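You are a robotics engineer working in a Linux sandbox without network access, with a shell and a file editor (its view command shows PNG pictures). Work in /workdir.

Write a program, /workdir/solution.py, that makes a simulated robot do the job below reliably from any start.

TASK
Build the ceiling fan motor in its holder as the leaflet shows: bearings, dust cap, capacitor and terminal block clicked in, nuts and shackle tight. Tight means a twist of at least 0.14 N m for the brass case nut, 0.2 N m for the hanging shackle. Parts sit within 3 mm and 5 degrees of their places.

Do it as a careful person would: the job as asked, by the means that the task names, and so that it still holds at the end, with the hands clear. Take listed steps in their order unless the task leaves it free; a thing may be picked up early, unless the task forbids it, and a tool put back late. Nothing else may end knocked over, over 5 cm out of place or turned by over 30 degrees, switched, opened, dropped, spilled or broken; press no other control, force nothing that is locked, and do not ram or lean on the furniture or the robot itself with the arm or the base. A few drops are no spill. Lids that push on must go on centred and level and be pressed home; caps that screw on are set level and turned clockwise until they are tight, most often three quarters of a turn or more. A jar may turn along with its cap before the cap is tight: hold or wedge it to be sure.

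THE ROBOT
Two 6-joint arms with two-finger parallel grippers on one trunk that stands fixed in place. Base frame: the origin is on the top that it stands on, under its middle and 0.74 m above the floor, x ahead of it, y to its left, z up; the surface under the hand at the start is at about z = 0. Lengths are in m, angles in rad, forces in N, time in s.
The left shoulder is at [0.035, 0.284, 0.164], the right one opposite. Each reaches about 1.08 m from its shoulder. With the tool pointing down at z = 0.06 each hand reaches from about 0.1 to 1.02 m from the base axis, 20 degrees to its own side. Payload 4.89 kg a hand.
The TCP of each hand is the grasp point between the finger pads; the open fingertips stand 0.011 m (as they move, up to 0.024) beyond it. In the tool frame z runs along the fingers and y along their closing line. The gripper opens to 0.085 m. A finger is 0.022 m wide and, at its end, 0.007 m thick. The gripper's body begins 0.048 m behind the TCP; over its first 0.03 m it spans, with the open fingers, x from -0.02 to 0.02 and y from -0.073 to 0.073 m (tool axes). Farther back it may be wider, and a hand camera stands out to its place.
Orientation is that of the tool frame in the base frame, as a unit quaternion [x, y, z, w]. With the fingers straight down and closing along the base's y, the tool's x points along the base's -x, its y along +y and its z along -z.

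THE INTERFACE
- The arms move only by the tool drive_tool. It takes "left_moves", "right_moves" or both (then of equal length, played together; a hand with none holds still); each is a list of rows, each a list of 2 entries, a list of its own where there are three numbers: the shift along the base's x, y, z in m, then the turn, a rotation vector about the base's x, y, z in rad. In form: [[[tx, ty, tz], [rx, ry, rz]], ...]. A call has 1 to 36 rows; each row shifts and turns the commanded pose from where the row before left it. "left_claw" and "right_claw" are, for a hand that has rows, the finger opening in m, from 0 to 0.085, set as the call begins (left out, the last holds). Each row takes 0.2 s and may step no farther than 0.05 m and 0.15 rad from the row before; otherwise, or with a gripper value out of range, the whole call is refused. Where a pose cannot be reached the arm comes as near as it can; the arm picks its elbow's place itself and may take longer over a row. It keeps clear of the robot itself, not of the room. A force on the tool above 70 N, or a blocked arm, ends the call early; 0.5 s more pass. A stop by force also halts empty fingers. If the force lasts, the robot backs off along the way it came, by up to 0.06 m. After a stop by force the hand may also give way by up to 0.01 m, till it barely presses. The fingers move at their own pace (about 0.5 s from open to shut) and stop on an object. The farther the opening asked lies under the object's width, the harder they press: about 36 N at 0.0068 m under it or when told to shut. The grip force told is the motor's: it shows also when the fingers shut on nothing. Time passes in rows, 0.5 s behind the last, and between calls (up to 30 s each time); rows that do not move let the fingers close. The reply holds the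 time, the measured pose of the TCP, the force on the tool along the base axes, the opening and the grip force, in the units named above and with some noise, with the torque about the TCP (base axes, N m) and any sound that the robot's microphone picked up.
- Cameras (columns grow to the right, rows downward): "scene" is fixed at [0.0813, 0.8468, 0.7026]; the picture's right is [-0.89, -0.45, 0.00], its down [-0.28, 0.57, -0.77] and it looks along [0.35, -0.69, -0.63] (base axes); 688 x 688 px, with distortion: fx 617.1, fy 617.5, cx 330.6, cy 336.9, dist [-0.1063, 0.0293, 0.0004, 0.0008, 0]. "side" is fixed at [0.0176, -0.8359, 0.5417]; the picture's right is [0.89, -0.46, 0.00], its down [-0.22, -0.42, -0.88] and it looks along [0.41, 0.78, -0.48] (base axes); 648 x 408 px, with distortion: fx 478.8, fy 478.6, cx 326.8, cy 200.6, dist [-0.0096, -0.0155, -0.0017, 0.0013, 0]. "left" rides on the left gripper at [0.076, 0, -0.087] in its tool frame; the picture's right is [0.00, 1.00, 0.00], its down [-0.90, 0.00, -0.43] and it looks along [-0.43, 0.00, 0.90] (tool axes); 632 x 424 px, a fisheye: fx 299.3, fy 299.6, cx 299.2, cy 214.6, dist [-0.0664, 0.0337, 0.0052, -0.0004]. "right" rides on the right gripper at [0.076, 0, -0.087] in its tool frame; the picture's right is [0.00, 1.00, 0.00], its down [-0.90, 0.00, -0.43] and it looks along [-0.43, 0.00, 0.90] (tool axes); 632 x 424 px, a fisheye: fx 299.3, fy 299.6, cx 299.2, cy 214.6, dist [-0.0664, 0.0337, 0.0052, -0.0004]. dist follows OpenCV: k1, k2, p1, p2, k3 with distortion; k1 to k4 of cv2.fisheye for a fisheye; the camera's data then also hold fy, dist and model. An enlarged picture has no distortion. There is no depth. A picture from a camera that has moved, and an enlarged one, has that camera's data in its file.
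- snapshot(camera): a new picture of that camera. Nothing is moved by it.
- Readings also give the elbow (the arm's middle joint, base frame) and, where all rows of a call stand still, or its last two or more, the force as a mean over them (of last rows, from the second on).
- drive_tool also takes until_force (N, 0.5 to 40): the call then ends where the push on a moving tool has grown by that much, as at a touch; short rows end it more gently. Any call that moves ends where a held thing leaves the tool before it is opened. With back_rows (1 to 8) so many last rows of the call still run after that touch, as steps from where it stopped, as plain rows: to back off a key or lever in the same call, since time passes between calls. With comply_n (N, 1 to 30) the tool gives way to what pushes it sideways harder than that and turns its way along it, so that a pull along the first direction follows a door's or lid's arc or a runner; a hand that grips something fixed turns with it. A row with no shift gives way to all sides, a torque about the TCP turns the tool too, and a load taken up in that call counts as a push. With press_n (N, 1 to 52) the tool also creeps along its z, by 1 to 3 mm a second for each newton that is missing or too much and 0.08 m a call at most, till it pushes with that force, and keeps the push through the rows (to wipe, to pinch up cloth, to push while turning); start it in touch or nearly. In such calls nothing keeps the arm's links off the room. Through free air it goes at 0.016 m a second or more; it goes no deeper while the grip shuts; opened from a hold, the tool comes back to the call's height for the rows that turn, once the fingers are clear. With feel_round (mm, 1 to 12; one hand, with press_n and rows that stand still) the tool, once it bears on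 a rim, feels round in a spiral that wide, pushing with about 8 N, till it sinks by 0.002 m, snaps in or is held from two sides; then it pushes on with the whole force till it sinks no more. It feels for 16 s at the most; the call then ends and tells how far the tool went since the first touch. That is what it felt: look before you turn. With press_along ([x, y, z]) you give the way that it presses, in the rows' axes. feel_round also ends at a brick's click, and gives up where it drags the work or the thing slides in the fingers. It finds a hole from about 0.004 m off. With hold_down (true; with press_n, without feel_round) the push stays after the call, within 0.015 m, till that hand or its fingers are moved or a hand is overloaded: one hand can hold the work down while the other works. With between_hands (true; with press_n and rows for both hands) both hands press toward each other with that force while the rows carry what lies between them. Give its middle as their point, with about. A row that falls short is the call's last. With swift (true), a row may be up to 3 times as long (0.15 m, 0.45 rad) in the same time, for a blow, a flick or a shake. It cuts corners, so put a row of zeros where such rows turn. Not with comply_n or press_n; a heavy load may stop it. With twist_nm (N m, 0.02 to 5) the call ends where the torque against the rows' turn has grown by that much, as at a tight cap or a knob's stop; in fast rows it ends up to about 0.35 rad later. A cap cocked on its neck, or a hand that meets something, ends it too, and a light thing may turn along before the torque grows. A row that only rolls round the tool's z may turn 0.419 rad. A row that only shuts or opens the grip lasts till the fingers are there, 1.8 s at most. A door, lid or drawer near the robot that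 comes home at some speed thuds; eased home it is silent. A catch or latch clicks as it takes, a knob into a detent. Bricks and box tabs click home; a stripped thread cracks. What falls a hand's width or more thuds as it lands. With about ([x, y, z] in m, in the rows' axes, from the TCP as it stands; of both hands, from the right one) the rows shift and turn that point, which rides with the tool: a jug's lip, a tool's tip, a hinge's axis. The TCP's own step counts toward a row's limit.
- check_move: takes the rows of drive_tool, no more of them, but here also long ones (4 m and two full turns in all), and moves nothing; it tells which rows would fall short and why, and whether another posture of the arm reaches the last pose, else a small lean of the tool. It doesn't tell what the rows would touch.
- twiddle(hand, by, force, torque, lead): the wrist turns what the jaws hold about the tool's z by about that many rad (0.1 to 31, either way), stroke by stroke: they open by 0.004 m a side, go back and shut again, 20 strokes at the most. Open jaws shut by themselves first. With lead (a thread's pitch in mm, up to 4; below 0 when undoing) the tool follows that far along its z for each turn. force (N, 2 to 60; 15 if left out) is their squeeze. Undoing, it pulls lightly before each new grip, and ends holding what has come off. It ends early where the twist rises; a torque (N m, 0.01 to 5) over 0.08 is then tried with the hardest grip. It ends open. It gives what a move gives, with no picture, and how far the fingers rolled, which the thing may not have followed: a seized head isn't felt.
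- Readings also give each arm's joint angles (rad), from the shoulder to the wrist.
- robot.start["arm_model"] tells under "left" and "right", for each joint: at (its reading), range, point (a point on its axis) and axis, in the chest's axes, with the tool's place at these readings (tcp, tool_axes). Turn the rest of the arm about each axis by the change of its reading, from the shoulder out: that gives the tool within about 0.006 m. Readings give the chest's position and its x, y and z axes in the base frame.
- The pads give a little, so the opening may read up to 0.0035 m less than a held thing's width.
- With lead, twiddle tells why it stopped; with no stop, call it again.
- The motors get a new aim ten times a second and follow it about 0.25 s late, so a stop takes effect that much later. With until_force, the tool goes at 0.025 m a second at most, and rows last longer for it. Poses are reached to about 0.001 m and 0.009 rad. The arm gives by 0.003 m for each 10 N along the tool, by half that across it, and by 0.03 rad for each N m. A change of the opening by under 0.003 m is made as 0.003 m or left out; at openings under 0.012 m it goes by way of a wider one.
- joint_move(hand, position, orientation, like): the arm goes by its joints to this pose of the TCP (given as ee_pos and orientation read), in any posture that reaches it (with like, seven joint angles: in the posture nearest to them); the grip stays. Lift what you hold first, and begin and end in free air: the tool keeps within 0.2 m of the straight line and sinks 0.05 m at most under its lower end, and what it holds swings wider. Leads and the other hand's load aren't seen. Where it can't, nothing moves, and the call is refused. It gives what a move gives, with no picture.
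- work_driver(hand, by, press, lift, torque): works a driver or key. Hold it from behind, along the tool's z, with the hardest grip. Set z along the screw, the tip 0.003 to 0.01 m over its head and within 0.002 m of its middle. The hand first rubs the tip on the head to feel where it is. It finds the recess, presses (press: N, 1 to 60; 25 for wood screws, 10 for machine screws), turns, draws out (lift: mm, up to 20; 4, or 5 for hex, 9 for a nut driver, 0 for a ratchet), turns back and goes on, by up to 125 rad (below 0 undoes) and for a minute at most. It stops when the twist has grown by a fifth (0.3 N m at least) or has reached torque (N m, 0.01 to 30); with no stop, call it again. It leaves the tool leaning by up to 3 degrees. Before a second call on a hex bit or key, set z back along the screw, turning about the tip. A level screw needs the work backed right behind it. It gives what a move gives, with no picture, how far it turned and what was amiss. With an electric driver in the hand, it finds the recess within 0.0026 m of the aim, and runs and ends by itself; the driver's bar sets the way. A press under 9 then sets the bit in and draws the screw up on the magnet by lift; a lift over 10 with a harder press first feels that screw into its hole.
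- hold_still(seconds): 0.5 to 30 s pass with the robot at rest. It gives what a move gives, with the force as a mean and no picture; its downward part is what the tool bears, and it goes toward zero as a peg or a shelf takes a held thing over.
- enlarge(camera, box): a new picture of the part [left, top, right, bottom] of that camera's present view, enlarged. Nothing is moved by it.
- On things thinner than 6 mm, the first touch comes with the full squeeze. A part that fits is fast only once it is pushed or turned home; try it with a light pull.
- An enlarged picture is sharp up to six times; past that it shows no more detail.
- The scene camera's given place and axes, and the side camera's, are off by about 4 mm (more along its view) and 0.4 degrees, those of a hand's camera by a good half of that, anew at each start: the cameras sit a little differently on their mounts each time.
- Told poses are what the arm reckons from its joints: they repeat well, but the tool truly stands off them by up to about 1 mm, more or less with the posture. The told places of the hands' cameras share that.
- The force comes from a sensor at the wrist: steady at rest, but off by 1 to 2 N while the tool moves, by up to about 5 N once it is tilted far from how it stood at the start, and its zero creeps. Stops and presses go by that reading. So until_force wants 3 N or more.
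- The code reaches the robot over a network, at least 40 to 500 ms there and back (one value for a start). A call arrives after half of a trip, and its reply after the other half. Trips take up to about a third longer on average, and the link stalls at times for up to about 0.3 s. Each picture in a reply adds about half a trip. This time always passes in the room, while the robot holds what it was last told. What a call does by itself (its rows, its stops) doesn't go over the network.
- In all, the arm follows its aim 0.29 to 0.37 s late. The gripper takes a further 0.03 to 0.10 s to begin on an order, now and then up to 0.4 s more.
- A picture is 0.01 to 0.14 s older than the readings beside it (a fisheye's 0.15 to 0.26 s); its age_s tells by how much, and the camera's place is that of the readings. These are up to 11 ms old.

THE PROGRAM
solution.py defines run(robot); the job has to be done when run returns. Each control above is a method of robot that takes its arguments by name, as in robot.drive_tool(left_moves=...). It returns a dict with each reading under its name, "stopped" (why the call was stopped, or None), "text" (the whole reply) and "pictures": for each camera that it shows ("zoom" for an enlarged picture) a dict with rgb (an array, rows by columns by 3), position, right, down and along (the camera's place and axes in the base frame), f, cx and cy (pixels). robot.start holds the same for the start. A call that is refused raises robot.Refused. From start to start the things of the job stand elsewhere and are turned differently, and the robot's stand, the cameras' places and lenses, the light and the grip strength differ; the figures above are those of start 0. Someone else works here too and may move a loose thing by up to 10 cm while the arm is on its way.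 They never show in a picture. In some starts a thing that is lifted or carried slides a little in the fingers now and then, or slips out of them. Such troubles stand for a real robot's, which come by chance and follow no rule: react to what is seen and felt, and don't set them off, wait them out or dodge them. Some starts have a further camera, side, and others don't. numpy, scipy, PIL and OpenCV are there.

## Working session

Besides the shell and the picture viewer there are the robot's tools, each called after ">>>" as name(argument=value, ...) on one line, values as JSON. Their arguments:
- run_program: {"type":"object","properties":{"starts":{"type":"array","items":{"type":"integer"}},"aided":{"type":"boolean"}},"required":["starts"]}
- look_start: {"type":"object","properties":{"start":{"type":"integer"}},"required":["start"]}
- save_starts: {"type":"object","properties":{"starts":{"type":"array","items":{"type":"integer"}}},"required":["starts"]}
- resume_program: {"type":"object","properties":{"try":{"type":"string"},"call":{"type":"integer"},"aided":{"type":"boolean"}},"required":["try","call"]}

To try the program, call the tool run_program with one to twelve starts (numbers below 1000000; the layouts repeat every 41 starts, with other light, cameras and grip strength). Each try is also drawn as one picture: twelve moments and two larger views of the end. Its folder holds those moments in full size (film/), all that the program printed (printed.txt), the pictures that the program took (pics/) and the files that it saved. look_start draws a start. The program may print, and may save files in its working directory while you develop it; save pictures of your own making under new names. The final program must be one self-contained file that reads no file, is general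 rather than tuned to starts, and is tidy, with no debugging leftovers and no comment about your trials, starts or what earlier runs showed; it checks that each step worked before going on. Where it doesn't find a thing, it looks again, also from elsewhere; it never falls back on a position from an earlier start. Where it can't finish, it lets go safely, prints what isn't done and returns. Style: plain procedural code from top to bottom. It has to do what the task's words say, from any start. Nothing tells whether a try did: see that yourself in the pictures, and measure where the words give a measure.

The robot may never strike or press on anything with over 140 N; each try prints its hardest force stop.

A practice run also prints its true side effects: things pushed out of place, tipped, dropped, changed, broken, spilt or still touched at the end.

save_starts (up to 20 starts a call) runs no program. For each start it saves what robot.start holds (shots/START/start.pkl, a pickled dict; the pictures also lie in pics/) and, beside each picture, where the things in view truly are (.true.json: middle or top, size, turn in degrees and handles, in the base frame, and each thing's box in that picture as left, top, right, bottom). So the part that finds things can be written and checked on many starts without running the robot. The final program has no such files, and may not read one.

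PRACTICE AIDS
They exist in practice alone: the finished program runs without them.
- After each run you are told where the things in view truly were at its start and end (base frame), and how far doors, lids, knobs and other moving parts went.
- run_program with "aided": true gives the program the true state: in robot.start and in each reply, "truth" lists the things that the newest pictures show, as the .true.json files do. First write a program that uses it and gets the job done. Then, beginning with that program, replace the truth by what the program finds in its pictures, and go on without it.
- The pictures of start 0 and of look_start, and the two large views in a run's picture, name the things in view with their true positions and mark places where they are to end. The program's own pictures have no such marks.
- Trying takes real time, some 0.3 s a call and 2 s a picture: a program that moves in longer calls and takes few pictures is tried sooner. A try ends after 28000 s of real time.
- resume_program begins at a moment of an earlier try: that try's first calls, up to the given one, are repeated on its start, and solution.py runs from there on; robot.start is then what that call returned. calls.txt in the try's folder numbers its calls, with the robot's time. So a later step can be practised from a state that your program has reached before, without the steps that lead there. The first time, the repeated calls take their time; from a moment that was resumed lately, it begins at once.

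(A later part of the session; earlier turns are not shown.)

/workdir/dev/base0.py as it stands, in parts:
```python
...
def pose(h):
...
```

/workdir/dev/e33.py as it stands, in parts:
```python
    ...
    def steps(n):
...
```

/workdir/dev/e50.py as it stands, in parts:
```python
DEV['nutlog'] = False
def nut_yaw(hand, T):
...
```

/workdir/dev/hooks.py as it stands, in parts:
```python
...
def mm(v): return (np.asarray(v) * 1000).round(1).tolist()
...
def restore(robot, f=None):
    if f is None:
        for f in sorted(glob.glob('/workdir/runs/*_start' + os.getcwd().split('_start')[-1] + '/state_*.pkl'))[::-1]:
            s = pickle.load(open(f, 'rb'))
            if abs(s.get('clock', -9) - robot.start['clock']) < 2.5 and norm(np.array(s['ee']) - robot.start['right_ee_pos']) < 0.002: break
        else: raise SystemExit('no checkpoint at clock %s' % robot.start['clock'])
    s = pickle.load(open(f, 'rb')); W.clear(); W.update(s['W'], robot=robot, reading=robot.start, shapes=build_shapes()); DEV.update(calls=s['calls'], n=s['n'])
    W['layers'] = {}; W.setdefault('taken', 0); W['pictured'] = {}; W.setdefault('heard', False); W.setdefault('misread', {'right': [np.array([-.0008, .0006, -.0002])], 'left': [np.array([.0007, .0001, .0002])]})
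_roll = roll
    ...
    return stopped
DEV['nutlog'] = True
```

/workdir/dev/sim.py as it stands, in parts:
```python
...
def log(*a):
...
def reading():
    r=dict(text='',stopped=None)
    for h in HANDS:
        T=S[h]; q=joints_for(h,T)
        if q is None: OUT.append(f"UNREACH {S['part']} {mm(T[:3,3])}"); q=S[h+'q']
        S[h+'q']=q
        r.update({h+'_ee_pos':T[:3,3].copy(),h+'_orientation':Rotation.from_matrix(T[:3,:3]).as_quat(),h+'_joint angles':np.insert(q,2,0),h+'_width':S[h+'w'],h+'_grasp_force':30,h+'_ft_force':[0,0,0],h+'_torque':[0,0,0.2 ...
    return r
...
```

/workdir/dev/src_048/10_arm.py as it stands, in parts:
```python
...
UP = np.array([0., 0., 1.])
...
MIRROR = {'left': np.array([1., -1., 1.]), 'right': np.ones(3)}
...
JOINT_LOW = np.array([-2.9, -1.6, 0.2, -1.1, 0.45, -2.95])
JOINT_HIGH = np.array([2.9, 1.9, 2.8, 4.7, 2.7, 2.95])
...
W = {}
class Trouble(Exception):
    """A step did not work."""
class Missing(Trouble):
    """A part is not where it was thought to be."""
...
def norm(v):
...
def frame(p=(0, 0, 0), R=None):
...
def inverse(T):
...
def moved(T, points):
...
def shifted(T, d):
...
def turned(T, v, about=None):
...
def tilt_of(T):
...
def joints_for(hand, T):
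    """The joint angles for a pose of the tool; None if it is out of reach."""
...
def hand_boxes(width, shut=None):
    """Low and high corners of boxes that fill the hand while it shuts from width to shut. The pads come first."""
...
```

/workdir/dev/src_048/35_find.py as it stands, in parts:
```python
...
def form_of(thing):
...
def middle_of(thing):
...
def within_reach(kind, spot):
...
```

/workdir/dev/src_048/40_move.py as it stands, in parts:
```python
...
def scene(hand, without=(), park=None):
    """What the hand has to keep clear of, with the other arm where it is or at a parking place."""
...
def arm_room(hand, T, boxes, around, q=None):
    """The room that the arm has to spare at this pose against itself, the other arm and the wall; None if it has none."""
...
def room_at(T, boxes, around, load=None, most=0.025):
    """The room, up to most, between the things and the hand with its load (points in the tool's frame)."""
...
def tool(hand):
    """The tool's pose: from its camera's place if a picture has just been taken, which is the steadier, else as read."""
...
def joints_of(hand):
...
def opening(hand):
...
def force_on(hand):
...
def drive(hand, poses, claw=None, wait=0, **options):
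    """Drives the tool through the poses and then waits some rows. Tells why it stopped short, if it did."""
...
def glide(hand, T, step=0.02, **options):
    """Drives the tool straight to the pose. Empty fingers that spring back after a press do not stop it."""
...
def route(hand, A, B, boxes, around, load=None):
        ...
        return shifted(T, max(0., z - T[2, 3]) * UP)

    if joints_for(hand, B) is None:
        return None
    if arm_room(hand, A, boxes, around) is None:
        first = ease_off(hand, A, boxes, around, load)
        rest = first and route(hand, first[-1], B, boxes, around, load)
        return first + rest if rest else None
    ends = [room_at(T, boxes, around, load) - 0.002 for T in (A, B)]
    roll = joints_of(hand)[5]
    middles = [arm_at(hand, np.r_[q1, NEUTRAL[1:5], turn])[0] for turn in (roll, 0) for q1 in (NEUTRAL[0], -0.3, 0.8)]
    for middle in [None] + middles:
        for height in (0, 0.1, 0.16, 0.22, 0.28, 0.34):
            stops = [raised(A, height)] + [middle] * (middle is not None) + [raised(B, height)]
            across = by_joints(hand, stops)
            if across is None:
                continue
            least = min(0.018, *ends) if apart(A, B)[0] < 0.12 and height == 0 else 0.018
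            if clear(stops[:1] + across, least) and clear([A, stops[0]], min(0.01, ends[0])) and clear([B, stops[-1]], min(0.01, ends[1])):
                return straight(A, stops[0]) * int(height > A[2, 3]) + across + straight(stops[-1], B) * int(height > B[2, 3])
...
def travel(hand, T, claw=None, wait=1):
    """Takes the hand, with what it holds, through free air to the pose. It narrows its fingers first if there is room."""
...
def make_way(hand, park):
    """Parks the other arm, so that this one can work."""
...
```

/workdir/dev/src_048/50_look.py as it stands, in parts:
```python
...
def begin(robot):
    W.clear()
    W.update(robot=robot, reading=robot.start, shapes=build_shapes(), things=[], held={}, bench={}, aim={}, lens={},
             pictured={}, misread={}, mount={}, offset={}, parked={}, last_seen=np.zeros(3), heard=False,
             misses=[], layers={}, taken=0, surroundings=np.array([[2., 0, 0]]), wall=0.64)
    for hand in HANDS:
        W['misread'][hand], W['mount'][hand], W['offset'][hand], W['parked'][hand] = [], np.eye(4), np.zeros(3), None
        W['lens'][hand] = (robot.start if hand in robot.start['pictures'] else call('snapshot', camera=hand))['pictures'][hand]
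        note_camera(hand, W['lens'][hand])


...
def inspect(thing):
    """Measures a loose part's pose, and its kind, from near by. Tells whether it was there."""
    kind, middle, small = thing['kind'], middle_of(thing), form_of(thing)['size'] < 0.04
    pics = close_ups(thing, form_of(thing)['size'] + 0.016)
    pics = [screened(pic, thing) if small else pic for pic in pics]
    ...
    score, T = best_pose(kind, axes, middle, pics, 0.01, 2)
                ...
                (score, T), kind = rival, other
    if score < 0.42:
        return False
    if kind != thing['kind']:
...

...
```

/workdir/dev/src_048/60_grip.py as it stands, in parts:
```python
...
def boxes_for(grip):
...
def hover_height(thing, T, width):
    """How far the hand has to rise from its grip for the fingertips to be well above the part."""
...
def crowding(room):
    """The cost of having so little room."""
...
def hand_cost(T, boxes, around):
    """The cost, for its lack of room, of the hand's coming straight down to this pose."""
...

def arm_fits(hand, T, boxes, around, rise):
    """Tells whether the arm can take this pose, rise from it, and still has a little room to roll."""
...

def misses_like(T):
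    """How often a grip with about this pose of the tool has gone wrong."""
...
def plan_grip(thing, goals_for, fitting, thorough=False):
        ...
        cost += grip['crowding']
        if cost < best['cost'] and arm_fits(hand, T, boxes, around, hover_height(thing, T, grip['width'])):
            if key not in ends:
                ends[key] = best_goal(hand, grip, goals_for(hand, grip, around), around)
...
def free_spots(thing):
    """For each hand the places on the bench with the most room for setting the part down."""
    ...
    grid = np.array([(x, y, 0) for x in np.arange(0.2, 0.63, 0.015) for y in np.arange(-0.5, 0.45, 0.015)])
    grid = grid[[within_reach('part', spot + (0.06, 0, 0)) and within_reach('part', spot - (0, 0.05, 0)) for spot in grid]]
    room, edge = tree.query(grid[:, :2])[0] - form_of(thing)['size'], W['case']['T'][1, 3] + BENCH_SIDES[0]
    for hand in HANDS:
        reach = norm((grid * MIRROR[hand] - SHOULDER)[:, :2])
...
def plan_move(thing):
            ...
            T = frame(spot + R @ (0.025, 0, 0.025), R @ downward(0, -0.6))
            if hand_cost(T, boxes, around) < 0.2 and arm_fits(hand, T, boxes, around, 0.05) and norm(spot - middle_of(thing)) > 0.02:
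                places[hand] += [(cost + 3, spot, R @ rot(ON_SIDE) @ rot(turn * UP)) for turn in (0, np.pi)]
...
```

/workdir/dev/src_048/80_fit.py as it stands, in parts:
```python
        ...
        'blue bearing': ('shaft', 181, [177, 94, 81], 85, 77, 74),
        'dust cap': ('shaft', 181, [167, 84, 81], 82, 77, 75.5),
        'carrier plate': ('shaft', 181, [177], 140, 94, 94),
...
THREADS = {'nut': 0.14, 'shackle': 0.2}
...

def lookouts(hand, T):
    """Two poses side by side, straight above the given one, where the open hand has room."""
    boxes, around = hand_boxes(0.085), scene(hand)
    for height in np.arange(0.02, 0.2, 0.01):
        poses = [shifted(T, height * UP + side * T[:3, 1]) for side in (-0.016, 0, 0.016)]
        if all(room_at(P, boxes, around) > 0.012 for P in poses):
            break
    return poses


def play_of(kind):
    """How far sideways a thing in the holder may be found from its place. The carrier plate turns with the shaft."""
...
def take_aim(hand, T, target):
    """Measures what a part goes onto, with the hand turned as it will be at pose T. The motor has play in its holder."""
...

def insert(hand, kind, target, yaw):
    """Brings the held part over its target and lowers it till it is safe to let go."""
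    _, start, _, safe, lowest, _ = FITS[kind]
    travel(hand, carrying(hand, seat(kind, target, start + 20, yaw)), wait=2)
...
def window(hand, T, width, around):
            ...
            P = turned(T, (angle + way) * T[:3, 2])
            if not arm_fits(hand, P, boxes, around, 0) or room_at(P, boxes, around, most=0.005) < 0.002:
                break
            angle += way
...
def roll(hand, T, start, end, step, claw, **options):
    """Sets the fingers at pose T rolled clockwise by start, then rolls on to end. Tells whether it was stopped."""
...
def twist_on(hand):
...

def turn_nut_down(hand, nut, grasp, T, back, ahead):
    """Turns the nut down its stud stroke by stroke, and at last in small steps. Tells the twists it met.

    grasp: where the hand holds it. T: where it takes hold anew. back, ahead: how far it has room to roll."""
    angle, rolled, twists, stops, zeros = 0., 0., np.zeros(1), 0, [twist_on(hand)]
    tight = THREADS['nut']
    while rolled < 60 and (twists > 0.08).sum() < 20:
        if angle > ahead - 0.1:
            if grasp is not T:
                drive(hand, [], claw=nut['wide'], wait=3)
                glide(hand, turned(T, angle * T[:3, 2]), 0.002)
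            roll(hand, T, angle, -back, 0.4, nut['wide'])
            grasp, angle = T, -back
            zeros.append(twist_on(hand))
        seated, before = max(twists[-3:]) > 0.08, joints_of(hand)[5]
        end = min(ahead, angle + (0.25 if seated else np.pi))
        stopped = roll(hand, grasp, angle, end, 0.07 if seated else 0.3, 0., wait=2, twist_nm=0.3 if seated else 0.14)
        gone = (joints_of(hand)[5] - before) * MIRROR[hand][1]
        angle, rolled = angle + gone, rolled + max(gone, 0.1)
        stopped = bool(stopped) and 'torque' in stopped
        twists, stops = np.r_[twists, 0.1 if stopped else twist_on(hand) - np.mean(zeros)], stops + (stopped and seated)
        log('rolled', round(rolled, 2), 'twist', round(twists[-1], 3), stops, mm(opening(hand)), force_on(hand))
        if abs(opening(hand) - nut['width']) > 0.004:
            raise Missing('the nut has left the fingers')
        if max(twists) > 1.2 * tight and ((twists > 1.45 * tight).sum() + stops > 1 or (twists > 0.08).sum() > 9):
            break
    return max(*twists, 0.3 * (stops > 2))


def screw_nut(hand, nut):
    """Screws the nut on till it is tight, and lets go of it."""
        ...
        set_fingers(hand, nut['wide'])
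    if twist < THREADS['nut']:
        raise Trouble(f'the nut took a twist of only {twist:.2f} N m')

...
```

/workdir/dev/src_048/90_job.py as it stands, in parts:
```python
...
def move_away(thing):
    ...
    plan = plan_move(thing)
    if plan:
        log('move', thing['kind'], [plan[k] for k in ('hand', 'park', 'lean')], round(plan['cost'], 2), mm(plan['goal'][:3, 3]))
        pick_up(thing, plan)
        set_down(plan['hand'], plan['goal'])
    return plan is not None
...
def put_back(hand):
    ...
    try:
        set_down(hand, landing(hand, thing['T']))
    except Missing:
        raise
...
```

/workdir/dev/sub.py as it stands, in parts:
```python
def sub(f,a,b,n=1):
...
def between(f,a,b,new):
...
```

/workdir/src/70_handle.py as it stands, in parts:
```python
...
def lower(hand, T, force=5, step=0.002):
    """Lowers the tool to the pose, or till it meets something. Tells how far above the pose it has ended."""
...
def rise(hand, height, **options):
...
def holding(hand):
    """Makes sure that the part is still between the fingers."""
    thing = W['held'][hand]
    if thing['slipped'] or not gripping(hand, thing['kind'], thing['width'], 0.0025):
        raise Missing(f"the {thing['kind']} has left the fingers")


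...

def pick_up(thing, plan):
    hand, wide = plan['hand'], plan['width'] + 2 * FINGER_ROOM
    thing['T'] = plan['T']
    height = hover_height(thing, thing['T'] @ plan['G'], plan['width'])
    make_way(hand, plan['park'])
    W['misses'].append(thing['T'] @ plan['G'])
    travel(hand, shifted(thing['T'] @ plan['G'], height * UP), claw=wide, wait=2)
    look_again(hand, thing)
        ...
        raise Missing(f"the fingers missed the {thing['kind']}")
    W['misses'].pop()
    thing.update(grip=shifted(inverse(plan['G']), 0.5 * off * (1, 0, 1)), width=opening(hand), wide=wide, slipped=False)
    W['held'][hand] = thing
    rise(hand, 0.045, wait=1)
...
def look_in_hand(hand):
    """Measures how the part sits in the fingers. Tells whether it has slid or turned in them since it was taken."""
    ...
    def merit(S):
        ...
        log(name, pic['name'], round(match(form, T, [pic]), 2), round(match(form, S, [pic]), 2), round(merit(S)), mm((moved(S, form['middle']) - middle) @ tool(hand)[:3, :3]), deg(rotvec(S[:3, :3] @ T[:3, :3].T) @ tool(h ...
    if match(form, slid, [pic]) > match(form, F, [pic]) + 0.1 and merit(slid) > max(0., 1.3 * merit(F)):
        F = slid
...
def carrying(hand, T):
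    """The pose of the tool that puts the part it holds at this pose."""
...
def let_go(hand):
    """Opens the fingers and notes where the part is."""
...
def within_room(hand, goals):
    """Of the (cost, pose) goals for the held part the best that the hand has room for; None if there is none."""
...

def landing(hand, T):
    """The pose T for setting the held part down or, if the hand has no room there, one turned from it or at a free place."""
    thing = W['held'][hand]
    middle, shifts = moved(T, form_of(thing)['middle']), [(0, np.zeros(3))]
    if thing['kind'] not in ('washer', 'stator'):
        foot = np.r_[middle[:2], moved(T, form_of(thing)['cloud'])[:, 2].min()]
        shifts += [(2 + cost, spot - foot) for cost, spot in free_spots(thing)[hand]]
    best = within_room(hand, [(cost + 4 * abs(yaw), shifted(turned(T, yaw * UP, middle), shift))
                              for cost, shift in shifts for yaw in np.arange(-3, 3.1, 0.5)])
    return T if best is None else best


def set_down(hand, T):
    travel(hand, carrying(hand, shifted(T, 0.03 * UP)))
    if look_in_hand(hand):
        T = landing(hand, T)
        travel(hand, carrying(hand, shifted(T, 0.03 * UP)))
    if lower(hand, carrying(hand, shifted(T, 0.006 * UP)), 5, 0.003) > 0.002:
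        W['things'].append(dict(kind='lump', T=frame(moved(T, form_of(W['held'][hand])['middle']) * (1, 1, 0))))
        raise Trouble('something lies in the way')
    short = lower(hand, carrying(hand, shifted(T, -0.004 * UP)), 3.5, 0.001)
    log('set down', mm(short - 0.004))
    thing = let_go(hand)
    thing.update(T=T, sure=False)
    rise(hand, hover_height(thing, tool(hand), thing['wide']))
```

```bash
cd /workdir; cat > /tmp/ed.py <<'EOF'
exec(open('/workdir/dev/sub.py').read())
sub('70_handle.py','max(0., 1.3 * merit(F))','max(0., 1.2 * merit(F))')
sub('70_handle.py','''    W['misses'].append(thing['T'] @ plan['G'])
''','')
sub('70_handle.py','''    W['misses'].pop()
    thing.update(grip=shifted(inverse(plan['G']), 0.5 * off * (1, 0, 1)), width=opening(hand), wide=wide, slipped=False)
''','''    taken = shifted(inverse(plan['G']), 0.5 * off * (1, 0, 1))
    thing.update(taken=taken, grip=taken, width=opening(hand), wide=wide, slipped=False)
''')
between('70_handle.py','def landing(',None,'''def landing(hand, T):
    """The pose T for setting the held part down or, if the hand has no room there, one turned from it or at a free place.

    None if there is no such pose."""
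    thing = W['held'][hand]
    middle, shifts = moved(T, form_of(thing)['middle']), [(0, np.zeros(3))]
    if thing['kind'] not in ('washer', 'stator'):
        foot = np.r_[middle[:2], moved(T, form_of(thing)['cloud'])[:, 2].min()]
        shifts += [(2 + cost, spot - foot) for cost, spot in free_spots(thing)[hand]]
    return within_room(hand, [(cost + 4 * abs(yaw), shifted(turned(T, yaw * UP, middle), shift))
                              for cost, shift in shifts for yaw in np.arange(-3, 3.1, 0.5)])


def set_down(hand, T):
    """Sets the held part down at the pose T, or near it if it has slid in the fingers."""
    thing = W['held'][hand]
    thing['grip'] = thing['taken']
    travel(hand, carrying(hand, shifted(T, 0.03 * UP)))
    slid = look_in_hand(hand)
    if slid:
        place = landing(hand, T)
        T, thing['grip'] = (T, thing['taken']) if place is None else (place, thing['grip'])
        travel(hand, carrying(hand, shifted(T, 0.03 * UP)))
    if lower(hand, carrying(hand, shifted(T, (0.014 if slid else 0.006) * UP)), 5, 0.003) > 0.002:
        W['things'].append(dict(kind='lump', T=frame(moved(T, form_of(thing)['middle']) * (1, 1, 0))))
        raise Trouble('something lies in the way')
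    short = lower(hand, carrying(hand, shifted(T, -0.004 * UP)), 3.5, 0.001)
    log('set down', mm(short - 0.004))
    let_go(hand)
    thing.update(T=T, sure=False)
    rise(hand, hover_height(thing, tool(hand), thing['wide']))
''')
sub('90_job.py',"        set_down(hand, landing(hand, thing['T']))\n","""        thing['grip'] = thing['taken']
        place = landing(hand, thing['T'])
        set_down(hand, thing['T'] if place is None else place)
""")
sub('70_handle.py',"""    thing = W['held'][hand]
    thing['grip'] = thing['taken']
    travel(hand, carrying(hand, shifted(T, 0.03 * UP)))
    slid""","""    thing = W['held'][hand]
    travel(hand, carrying(hand, shifted(T, 0.03 * UP)))
    slid""")
sub('90_job.py',"""        pick_up(thing, plan)
        set_down(plan['hand'], plan['goal'])
""","""        W['misses'].append(plan['T'] @ plan['G'])
        pick_up(thing, plan)
        set_down(plan['hand'], plan['goal'])
        W['misses'].pop()
""")
sub('90_job.py',"""    make_way(hand, plan['park'])
    take_aim(""","""    W['misses'].append(plan['T'] @ plan['G'])
    make_way(hand, plan['park'])
    take_aim(""")
sub('90_job.py',"""    insert(hand, kind, target, yaw)
""","""    insert(hand, kind, target, yaw)
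    W['misses'].pop()
""")
sub('90_job.py',"""        if plan:
            break
        if not move_away""","""        if plan:
            break
        W['awkward'] += [middle_of(thing)] * (tilt_of(thing['T']) < 0.1)
        if not move_away""")
sub('50_look.py',"misses=[], layers","misses=[], awkward=[], layers")
sub('60_grip.py',"""within_reach('part', spot + (0.06, 0, 0)) and within_reach('part', spot - (0, 0.05, 0)) for spot in grid]]
""","""within_reach('part', spot + (0.06, 0, 0)) and within_reach('part', spot - (0, 0.05, 0))
                 and spot[0] < W['wall'] - 0.09 and all(norm(spot - bad) > 0.06 for bad in W['awkward']) for spot in grid]]
""")
# arm cost
between('60_grip.py','def arm_fits(','def misses_like(','''def arm_cost(hand, T, boxes, around, rise):
    """The cost, for its lack of room, of the arm's taking this pose and rising from it."""
    room = 0.012
    for z in (0, rise, rise / 2):
        q = joints_for(hand, shifted(T, z * UP))
        room = min(room, arm_room(hand, shifted(T, z * UP), boxes, around) or 0)
        if room < 0.002:
            return np.inf
        room = min(room, 0.05 * min(*(q - JOINT_LOW), *(JOINT_HIGH - q)))
    return np.inf if room < 0.002 else 0.004 / room - 0.004 / 0.012


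def best_goal(hand, grip, goals, around):
    """Of the (cost, pose) goals for the part the one that suits this grip best: (cost, pose of the tool)."""
    boxes, options, best = boxes_for(grip), [], (np.inf, None)
    for cost, goal in goals:
        T = goal @ grip['G']
        q = joints_for(hand, T)
        if q is not None:
            options.append((cost + 0.1 * abs(q[5]) + 0.1 * abs(q[4] - np.pi / 2), T))
    for cost, T in sorted(options, key=lambda option: option[0]):
        if cost + crowding(0.008) < best[0]:
            cost += hand_cost(T, boxes, around)
            cost += arm_cost(hand, T, boxes, around, 0.09) if cost < best[0] else 0
            if cost < best[0]:
                best = (cost, T)
    return best


''')
sub('60_grip.py',"""        if cost < best['cost'] and arm_fits(hand, T, boxes, around, hover_height(thing, T, grip['width'])):
""","""        cost += arm_cost(hand, T, boxes, around, hover_height(thing, T, grip['width'])) if cost < best['cost'] else 0
        if cost < best['cost']:
""")
sub('60_grip.py',"hand_cost(T, boxes, around) < 0.2 and arm_fits(hand, T, boxes, around, 0.05) and norm","hand_cost(T, boxes, around) + arm_cost(hand, T, boxes, around, 0.05) < 0.4 and norm")
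sub('80_fit.py',"""            if not arm_fits(hand, P, boxes, around, 0) or room_at(P, boxes, around, most=0.005) < 0.002:
""","""            if (arm_room(hand, P, boxes, around) is None or abs(joints_for(hand, P)[5]) > JOINT_HIGH[5] - 0.12
                    or room_at(P, boxes, around, most=0.005) < 0.002):
""")
between('80_fit.py','def lookouts(','def play_of(','''def lookouts(hand, T):
    """Three poses in a row, where the open hand has room. The middle one is straight above the given one."""
    boxes, around = hand_boxes(0.085), scene(hand)
    for height in np.arange(0.02, 0.2, 0.01):
        poses = [shifted(T, height * UP + side * T[:3, 1]) for side in (-0.016, 0, 0.016)]
        if all(room_at(P, boxes, around) > 0.012 for P in poses):
            break
    return [P if (arm_room(hand, P, boxes, around) or 0) > 0.002 else poses[1] for P in poses]


''')
sub('40_move.py',"""    ends = [room_at(T, boxes, around, load) - 0.002 for T in (A, B)]
""","""    ends = [room_at(T, boxes, around, load) - 0.002 for T in (A, B)]
    if ends[1] < -0.002:
        return None
""")
sub('80_fit.py',"82, 77, 75.5)","82, 77, 76.3)")
between('80_fit.py','def turn_nut_down(','def screw_nut(','''def turn_nut_down(hand, nut, grasp, T, back, ahead):
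    """Turns the nut down its stud stroke by stroke, and at last in small steps. Tells the twist it takes.

    The pads slip over the nut's ribs, so only the highest readings tell the twist.
    grasp: where the hand holds it. T: where it takes hold anew. back, ahead: how far it has room to roll."""
    angle, rolled, twists, zeros = 0., 0., np.zeros(3), [twist_on(hand)]
    while rolled < 60 and (twists > 0.1).sum() < 24 and np.sort(twists)[-3:].mean() < 1.6 * THREADS['nut']:
        if angle > ahead - 0.05:
            if grasp is not T:
                drive(hand, [], claw=nut['wide'], wait=3)
                glide(hand, turned(T, angle * T[:3, 2]), 0.002)
            roll(hand, T, angle, -back, 0.4, nut['wide'])
            grasp, angle = T, -back
            zeros.append(twist_on(hand))
        before = joints_of(hand)[5]
        if max(twists[-4:]) > 0.07:
            roll(hand, grasp, angle, min(ahead, angle + 0.11), 0.11, 0., wait=2)
            twist = twist_on(hand) - np.mean(zeros[-6:])
        else:
            stopped = roll(hand, grasp, angle, min(ahead, angle + np.pi), 0.3, 0., wait=2, twist_nm=0.14)
            twist = 0.08 if stopped and 'torque' in stopped else twist_on(hand) - np.mean(zeros[-6:])
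        gone = (joints_of(hand)[5] - before) * MIRROR[hand][1]
        angle, rolled, twists = angle + gone, rolled + max(gone, 0.1), np.r_[twists, twist]
        log('rolled', round(rolled, 2), 'twist', round(twists[-1], 3), mm(opening(hand)), force_on(hand))
        if abs(opening(hand) - nut['width']) > 0.004:
            raise Missing('the nut has left the fingers')
    return np.sort(twists)[-3:].mean()


''')
sub('80_fit.py',"    if twist < THREADS['nut']:\n","    log('nut twist', round(twist, 3))\n    if twist < 1.1 * THREADS['nut']:\n")
sub('50_look.py',"    if score < 0.42:\n","    if score < (0.62 if kind == 'washer' else 0.42):\n")
sub('/workdir/dev/sim.py',"misses=[],","misses=[],awkward=[],")
sub('/workdir/dev/sim.py',"0.22*(S['rolled']>8)","0.25*(S['rolled']>8)*(S[h+'w']<0.021)")
sub('/workdir/dev/hooks.py',"DEV['nutlog'] = True","DEV['nutlog'] = False")
sub('/workdir/dev/hooks.py',"W['layers'] = {}; W.setdefault('taken', 0);","W['layers'] = {}; W.setdefault('awkward', []); W.setdefault('taken', 0);")
EOF
python3 /tmp/ed.py; grep -n "arm_fits" src/*.py; grep -h "inspect washer" runs/04[789]*/log.txt | grep -v NOT | awk '{print $8}' | sort -n | head -20 | tr '\n' ' '; (timeout 560 python3 dev/sim.py 0-14 > /tmp/a0 & timeout 560 python3 dev/sim.py 15-29 > /tmp/a1; wait); cat /tmp/a0 /tmp/a1
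```

```text
0.45 0.49 0.49 0.53 0.58 0.58 0.81 0.81 0.82 0.85 0.85 0.86 0.86 0.86 0.86 0.86 0.86 0.87 0.87 0.87 0 [365.0, 29.3] 1s/0  mv: Traceback (most recent call last):
  File "/workdir/dev/sim.py", line 92, in simulate
    try: persist(3,fit_part,k)
         ~~~~~~~^^^^^^^^^^^^^^
  File "/workdir/src/90_job.py", line 166, in persist
    return step(*arguments)
  File "/workdir/src/90_job.py", line 106, in fit_part
    thing = bring(kind)
  File "/workdir/src/90_job.py", line 61, in bring
    W['awkward'] += [middle_of(thing)] * (tilt_of(thing['T']) < 0.1)
                    ~~~~~~~~~~~~~~~~~~~^~~~~~~~~~~~~~~~~~~~~~~~~~~~~
Ty
1 [366.2, -24.1] 1s/0  mv: Traceback (most recent call last):
  File "/workdir/dev/sim.py", line 92, in simulate
    try: persist(3,fit_part,k)
         ~~~~~~~^^^^^^^^^^^^^^
  File "/workdir/src/90_job.py", line 166, in persist
    return step(*arguments)
  File "/workdir/src/90_job.py", line 106, in fit_part
    thing = bring(kind)
  File "/workdir/src/90_job.py", line 61, in bring
    W['awkward'] += [middle_of(thing)] * (tilt_of(thing['T']) < 0.1)
                    ~~~~~~~~~~~~~~~~~~~^~~~~~~~~~~~~~~~~~~~~~~~~~~~~
Ty
2 [368.5, -19.2] 7s/2 rlrrlrrr mv: !stator:no clear way for the right hand | !spacer:no clear way for the right hand | Traceback (most recent call last):
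  File "/workdir/dev/sim.py", line 92, in simulate
    try: persist(3,fit_part,k)
         ~~~~~~~^^^^^^^^^^^^^^
  File "/workdir/src/90_job.py", line 166, in persist
    return step(*arguments)
  File "/workdir/src/90_job.py", line 106, in fit_part
    thing = bring(kind)
  File "/workdir/src/90_job.py", line 61, in bring
    W['awkward'] += [middle_of(thing)] * (tilt_of(thing[
3 [367.4, -19.9] 6s/2 rlrrlrrr mv: !stator:no clear way for the right hand | !spacer:no clear way for the right hand | Traceback (most recent call last):
  File "/workdir/dev/sim.py", line 92, in simulate
    try: persist(3,fit_part,k)
         ~~~~~~~^^^^^^^^^^^^^^
  File "/workdir/src/90_job.py", line 166, in persist
    return step(*arguments)
  File "/workdir/src/90_job.py", line 106, in fit_part
    thing = bring(kind)
  File "/workdir/src/90_job.py", line 61, in bring
    W['awkward'] += [middle_of(thing)] * (tilt_of(thing[
4 [313.8, -71.2] 6s/2 rlrrlrrr mv: !stator:no clear way for the right hand | !spacer:no clear way for the right hand | Traceback (most recent call last):
  File "/workdir/dev/sim.py", line 92, in simulate
    try: persist(3,fit_part,k)
         ~~~~~~~^^^^^^^^^^^^^^
  File "/workdir/src/90_job.py", line 166, in persist
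    return step(*arguments)
  File "/workdir/src/90_job.py", line 106, in fit_part
    thing = bring(kind)
  File "/workdir/src/90_job.py", line 61, in bring
    W['awkward'] += [middle_of(thing)] * (tilt_of(thing[
5 [364.8, -119.5] 8s/2 rlrrlrrr mv: !stator:no clear way for the right hand | !spacer:no clear way for the right hand | Traceback (most recent call last):
  File "/workdir/dev/sim.py", line 92, in simulate
    try: persist(3,fit_part,k)
         ~~~~~~~^^^^^^^^^^^^^^
  File "/workdir/src/90_job.py", line 166, in persist
    return step(*arguments)
  File "/workdir/src/90_job.py", line 106, in fit_part
    thing = bring(kind)
  File "/workdir/src/90_job.py", line 61, in bring
    W['awkward'] += [middle_of(thing)] * (tilt_of(thing[
6 [315.2, -119.0] 1s/0  mv: Traceback (most recent call last):
  File "/workdir/dev/sim.py", line 92, in simulate
    try: persist(3,fit_part,k)
         ~~~~~~~^^^^^^^^^^^^^^
  File "/workdir/src/90_job.py", line 166, in persist
    return step(*arguments)
  File "/workdir/src/90_job.py", line 106, in fit_part
    thing = bring(kind)
  File "/workdir/src/90_job.py", line 61, in bring
    W['awkward'] += [middle_of(thing)] * (tilt_of(thing['T']) < 0.1)
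                    ~~~~~~~~~~~~~~~~~~~^~~~~~~~~~~~~~~~~~~~~~~~~~~~~
Ty
7 [363.2, -19.3] 3s/1 rll mv: !stator:no clear way for the left hand | Traceback (most recent call last):
  File "/workdir/dev/sim.py", line 92, in simulate
    try: persist(3,fit_part,k)
         ~~~~~~~^^^^^^^^^^^^^^
  File "/workdir/src/90_job.py", line 166, in persist
    return step(*arguments)
  File "/workdir/src/90_job.py", line 106, in fit_part
    thing = bring(kind)
  File "/workdir/src/90_job.py", line 61, in bring
    W['awkward'] += [middle_of(thing)] * (tilt_of(thing['T']) < 0.1)
                    ~~~~~~~~~~
8 [361.3, -119.0] 7s/2 rlrrrrrr mv: !stator:no clear way for the right hand | !spacer:no clear way for the right hand | Traceback (most recent call last):
  File "/workdir/dev/sim.py", line 92, in simulate
    try: persist(3,fit_part,k)
         ~~~~~~~^^^^^^^^^^^^^^
  File "/workdir/src/90_job.py", line 166, in persist
    return step(*arguments)
  File "/workdir/src/90_job.py", line 106, in fit_part
    thing = bring(kind)
  File "/workdir/src/90_job.py", line 61, in bring
    W['awkward'] += [middle_of(thing)] * (tilt_of(thing[
9 [311.4, 32.5] 1s/0  mv: Traceback (most recent call last):
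  File "/workdir/dev/sim.py", line 92, in simulate
    try: persist(3,fit_part,k)
         ~~~~~~~^^^^^^^^^^^^^^
  File "/workdir/src/90_job.py", line 166, in persist
    return step(*arguments)
  File "/workdir/src/90_job.py", line 106, in fit_part
    thing = bring(kind)
  File "/workdir/src/90_job.py", line 61, in bring
    W['awkward'] += [middle_of(thing)] * (tilt_of(thing['T']) < 0.1)
                    ~~~~~~~~~~~~~~~~~~~^~~~~~~~~~~~~~~~~~~~~~~~~~~~~
Ty
10 [314.3, -21.6] 4s/1 rlr mv: !stator:no clear way for the right hand | Traceback (most recent call last):
  File "/workdir/dev/sim.py", line 92, in simulate
    try: persist(3,fit_part,k)
         ~~~~~~~^^^^^^^^^^^^^^
  File "/workdir/src/90_job.py", line 166, in persist
    return step(*arguments)
  File "/workdir/src/90_job.py", line 106, in fit_part
    thing = bring(kind)
  File "/workdir/src/90_job.py", line 61, in bring
    W['awkward'] += [middle_of(thing)] * (tilt_of(thing['T']) < 0.1)
                    ~~~~~~~~~
11 [367.5, -15.6] 8s/2 rlrrlrrr mv: !stator:no clear way for the right hand | !spacer:no clear way for the right hand | Traceback (most recent call last):
  File "/workdir/dev/sim.py", line 92, in simulate
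    try: persist(3,fit_part,k)
         ~~~~~~~^^^^^^^^^^^^^^
  File "/workdir/src/90_job.py", line 166, in persist
    return step(*arguments)
  File "/workdir/src/90_job.py", line 106, in fit_part
    thing = bring(kind)
  File "/workdir/src/90_job.py", line 61, in bring
    W['awkward'] += [middle_of(thing)] * (tilt_of(thing[
12 [368.0, -18.0] 1s/0  mv: Traceback (most recent call last):
  File "/workdir/dev/sim.py", line 92, in simulate
    try: persist(3,fit_part,k)
         ~~~~~~~^^^^^^^^^^^^^^
  File "/workdir/src/90_job.py", line 166, in persist
    return step(*arguments)
  File "/workdir/src/90_job.py", line 106, in fit_part
    thing = bring(kind)
  File "/workdir/src/90_job.py", line 61, in bring
    W['awkward'] += [middle_of(thing)] * (tilt_of(thing['T']) < 0.1)
                    ~~~~~~~~~~~~~~~~~~~^~~~~~~~~~~~~~~~~~~~~~~~~~~~~
Ty
13 [365.0, -120.0] 6s/2 rlrrrrrr mv: !stator:no clear way for the right hand | !spacer:no clear way for the right hand | Traceback (most recent call last):
  File "/workdir/dev/sim.py", line 92, in simulate
    try: persist(3,fit_part,k)
         ~~~~~~~^^^^^^^^^^^^^^
  File "/workdir/src/90_job.py", line 166, in persist
    return step(*arguments)
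  File "/workdir/src/90_job.py", line 106, in fit_part
    thing = bring(kind)
  File "/workdir/src/90_job.py", line 61, in bring
    W['awkward'] += [middle_of(thing)] * (tilt_of(thing[
14 [315.0, -120.0] 1s/0  mv: Traceback (most recent call last):
  File "/workdir/dev/sim.py", line 92, in simulate
    try: persist(3,fit_part,k)
         ~~~~~~~^^^^^^^^^^^^^^
  File "/workdir/src/90_job.py", line 166, in persist
    return step(*arguments)
  File "/workdir/src/90_job.py", line 106, in fit_part
    thing = bring(kind)
  File "/workdir/src/90_job.py", line 61, in bring
    W['awkward'] += [middle_of(thing)] * (tilt_of(thing['T']) < 0.1)
                    ~~~~~~~~~~~~~~~~~~~^~~~~~~~~~~~~~~~~~~~~~~~~~~~~
Ty
15 [365.0, -70.0] 7s/2 rlrrlrrr mv: !stator:no clear way for the right hand | !spacer:no clear way for the right hand | Traceback (most recent call last):
  File "/workdir/dev/sim.py", line 92, in simulate
    try: persist(3,fit_part,k)
         ~~~~~~~^^^^^^^^^^^^^^
  File "/workdir/src/90_job.py", line 166, in persist
    return step(*arguments)
  File "/workdir/src/90_job.py", line 106, in fit_part
    thing = bring(kind)
  File "/workdir/src/90_job.py", line 61, in bring
    W['awkward'] += [middle_of(thing)] * (tilt_of(thing[
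16 [365.0, -70.0] 6s/2 rrrrlrrr mv: !stator:no clear way for the right hand | !spacer:no clear way for the right hand | Traceback (most recent call last):
  File "/workdir/dev/sim.py", line 92, in simulate
    try: persist(3,fit_part,k)
         ~~~~~~~^^^^^^^^^^^^^^
  File "/workdir/src/90_job.py", line 166, in persist
    return step(*arguments)
  File "/workdir/src/90_job.py", line 106, in fit_part
    thing = bring(kind)
  File "/workdir/src/90_job.py", line 61, in bring
    W['awkward'] += [middle_of(thing)] * (tilt_of(thing[
17 [365.0, -120.0] 4s/1 rrr mv: !stator:no clear way for the right hand | Traceback (most recent call last):
  File "/workdir/dev/sim.py", line 92, in simulate
    try: persist(3,fit_part,k)
         ~~~~~~~^^^^^^^^^^^^^^
  File "/workdir/src/90_job.py", line 166, in persist
    return step(*arguments)
  File "/workdir/src/90_job.py", line 106, in fit_part
    thing = bring(kind)
  File "/workdir/src/90_job.py", line 61, in bring
    W['awkward'] += [middle_of(thing)] * (tilt_of(thing['T']) < 0.1)
                    ~~~~~~~~~
18 [365.0, -20.0] 1s/0  mv: Traceback (most recent call last):
  File "/workdir/dev/sim.py", line 92, in simulate
    try: persist(3,fit_part,k)
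         ~~~~~~~^^^^^^^^^^^^^^
  File "/workdir/src/90_job.py", line 166, in persist
    return step(*arguments)
  File "/workdir/src/90_job.py", line 106, in fit_part
    thing = bring(kind)
  File "/workdir/src/90_job.py", line 61, in bring
    W['awkward'] += [middle_of(thing)] * (tilt_of(thing['T']) < 0.1)
                    ~~~~~~~~~~~~~~~~~~~^~~~~~~~~~~~~~~~~~~~~~~~~~~~~
Ty
19 [365.0, -20.0] 7s/2 rrrrlrrr mv: !stator:no clear way for the right hand | !spacer:no clear way for the right hand | Traceback (most recent call last):
  File "/workdir/dev/sim.py", line 92, in simulate
    try: persist(3,fit_part,k)
         ~~~~~~~^^^^^^^^^^^^^^
  File "/workdir/src/90_job.py", line 166, in persist
    return step(*arguments)
  File "/workdir/src/90_job.py", line 106, in fit_part
    thing = bring(kind)
  File "/workdir/src/90_job.py", line 61, in bring
    W['awkward'] += [middle_of(thing)] * (tilt_of(thing[
20 [365.0, -20.0] 7s/2 rrrrlrrr mv: !stator:no clear way for the right hand | !spacer:no clear way for the right hand | Traceback (most recent call last):
  File "/workdir/dev/sim.py", line 92, in simulate
    try: persist(3,fit_part,k)
         ~~~~~~~^^^^^^^^^^^^^^
  File "/workdir/src/90_job.py", line 166, in persist
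    return step(*arguments)
  File "/workdir/src/90_job.py", line 106, in fit_part
    thing = bring(kind)
  File "/workdir/src/90_job.py", line 61, in bring
    W['awkward'] += [middle_of(thing)] * (tilt_of(thing[
21 [315.0, -120.0] 7s/2 rlrrrrrr mv: !stator:no clear way for the right hand | !spacer:no clear way for the right hand | Traceback (most recent call last):
  File "/workdir/dev/sim.py", line 92, in simulate
    try: persist(3,fit_part,k)
         ~~~~~~~^^^^^^^^^^^^^^
  File "/workdir/src/90_job.py", line 166, in persist
    return step(*arguments)
  File "/workdir/src/90_job.py", line 106, in fit_part
    thing = bring(kind)
  File "/workdir/src/90_job.py", line 61, in bring
    W['awkward'] += [middle_of(thing)] * (tilt_of(thing[
22 [365.0, -20.0] 7s/2 lrrrlrrr mv: !stator:no clear way for the right hand | !spacer:no clear way for the right hand | Traceback (most recent call last):
  File "/workdir/dev/sim.py", line 92, in simulate
    try: persist(3,fit_part,k)
         ~~~~~~~^^^^^^^^^^^^^^
  File "/workdir/src/90_job.py", line 166, in persist
    return step(*arguments)
  File "/workdir/src/90_job.py", line 106, in fit_part
    thing = bring(kind)
  File "/workdir/src/90_job.py", line 61, in bring
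    W['awkward'] += [middle_of(thing)] * (tilt_of(thing[
23 [315.0, -70.0] 2s/0  mv: Traceback (most recent call last):
  File "/workdir/dev/sim.py", line 92, in simulate
    try: persist(3,fit_part,k)
         ~~~~~~~^^^^^^^^^^^^^^
  File "/workdir/src/90_job.py", line 166, in persist
    return step(*arguments)
  File "/workdir/src/90_job.py", line 106, in fit_part
    thing = bring(kind)
  File "/workdir/src/90_job.py", line 61, in bring
    W['awkward'] += [middle_of(thing)] * (tilt_of(thing['T']) < 0.1)
                    ~~~~~~~~~~~~~~~~~~~^~~~~~~~~~~~~~~~~~~~~~~~~~~~~
Ty
24 [315.0, -20.0] 4s/1 rrr mv: !stator:no clear way for the right hand | Traceback (most recent call last):
  File "/workdir/dev/sim.py", line 92, in simulate
    try: persist(3,fit_part,k)
         ~~~~~~~^^^^^^^^^^^^^^
  File "/workdir/src/90_job.py", line 166, in persist
    return step(*arguments)
  File "/workdir/src/90_job.py", line 106, in fit_part
    thing = bring(kind)
  File "/workdir/src/90_job.py", line 61, in bring
    W['awkward'] += [middle_of(thing)] * (tilt_of(thing['T']) < 0.1)
                    ~~~~~~~~~
25 [365.0, 30.0] 1s/0  mv: Traceback (most recent call last):
  File "/workdir/dev/sim.py", line 92, in simulate
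    try: persist(3,fit_part,k)
         ~~~~~~~^^^^^^^^^^^^^^
  File "/workdir/src/90_job.py", line 166, in persist
    return step(*arguments)
  File "/workdir/src/90_job.py", line 106, in fit_part
    thing = bring(kind)
  File "/workdir/src/90_job.py", line 61, in bring
    W['awkward'] += [middle_of(thing)] * (tilt_of(thing['T']) < 0.1)
                    ~~~~~~~~~~~~~~~~~~~^~~~~~~~~~~~~~~~~~~~~~~~~~~~~
Ty
26 [365.0, -20.0] 7s/2 llrrlrrr mv: !stator:no clear way for the right hand | !spacer:no clear way for the right hand | Traceback (most recent call last):
  File "/workdir/dev/sim.py", line 92, in simulate
    try: persist(3,fit_part,k)
         ~~~~~~~^^^^^^^^^^^^^^
  File "/workdir/src/90_job.py", line 166, in persist
    return step(*arguments)
  File "/workdir/src/90_job.py", line 106, in fit_part
    thing = bring(kind)
  File "/workdir/src/90_job.py", line 61, in bring
    W['awkward'] += [middle_of(thing)] * (tilt_of(thing[
27 [315.0, -70.0] 7s/2 rlrrlrrrr mv: !stator:no clear way for the right hand | !spacer:no clear way for the right hand | Traceback (most recent call last):
  File "/workdir/dev/sim.py", line 92, in simulate
    try: persist(3,fit_part,k)
         ~~~~~~~^^^^^^^^^^^^^^
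  File "/workdir/src/90_job.py", line 166, in persist
    return step(*arguments)
  File "/workdir/src/90_job.py", line 106, in fit_part
    thing = bring(kind)
  File "/workdir/src/90_job.py", line 61, in bring
    W['awkward'] += [middle_of(thing)] * (tilt_of(thing[
28 [365.0, -120.0] 6s/2 rrrrrrrr mv: !stator:no clear way for the right hand | !spacer:no clear way for the right hand | Traceback (most recent call last):
  File "/workdir/dev/sim.py", line 92, in simulate
    try: persist(3,fit_part,k)
         ~~~~~~~^^^^^^^^^^^^^^
  File "/workdir/src/90_job.py", line 166, in persist
    return step(*arguments)
  File "/workdir/src/90_job.py", line 106, in fit_part
    thing = bring(kind)
  File "/workdir/src/90_job.py", line 61, in bring
    W['awkward'] += [middle_of(thing)] * (tilt_of(thing[
29 [365.0, 30.0] 1s/0  mv: Traceback (most recent call last):
  File "/workdir/dev/sim.py", line 92, in simulate
    try: persist(3,fit_part,k)
         ~~~~~~~^^^^^^^^^^^^^^
  File "/workdir/src/90_job.py", line 166, in persist
    return step(*arguments)
  File "/workdir/src/90_job.py", line 106, in fit_part
    thing = bring(kind)
  File "/workdir/src/90_job.py", line 61, in bring
    W['awkward'] += [middle_of(thing)] * (tilt_of(thing['T']) < 0.1)
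                    ~~~~~~~~~~~~~~~~~~~^~~~~~~~~~~~~~~~~~~~~~~~~~~~~
Ty
```

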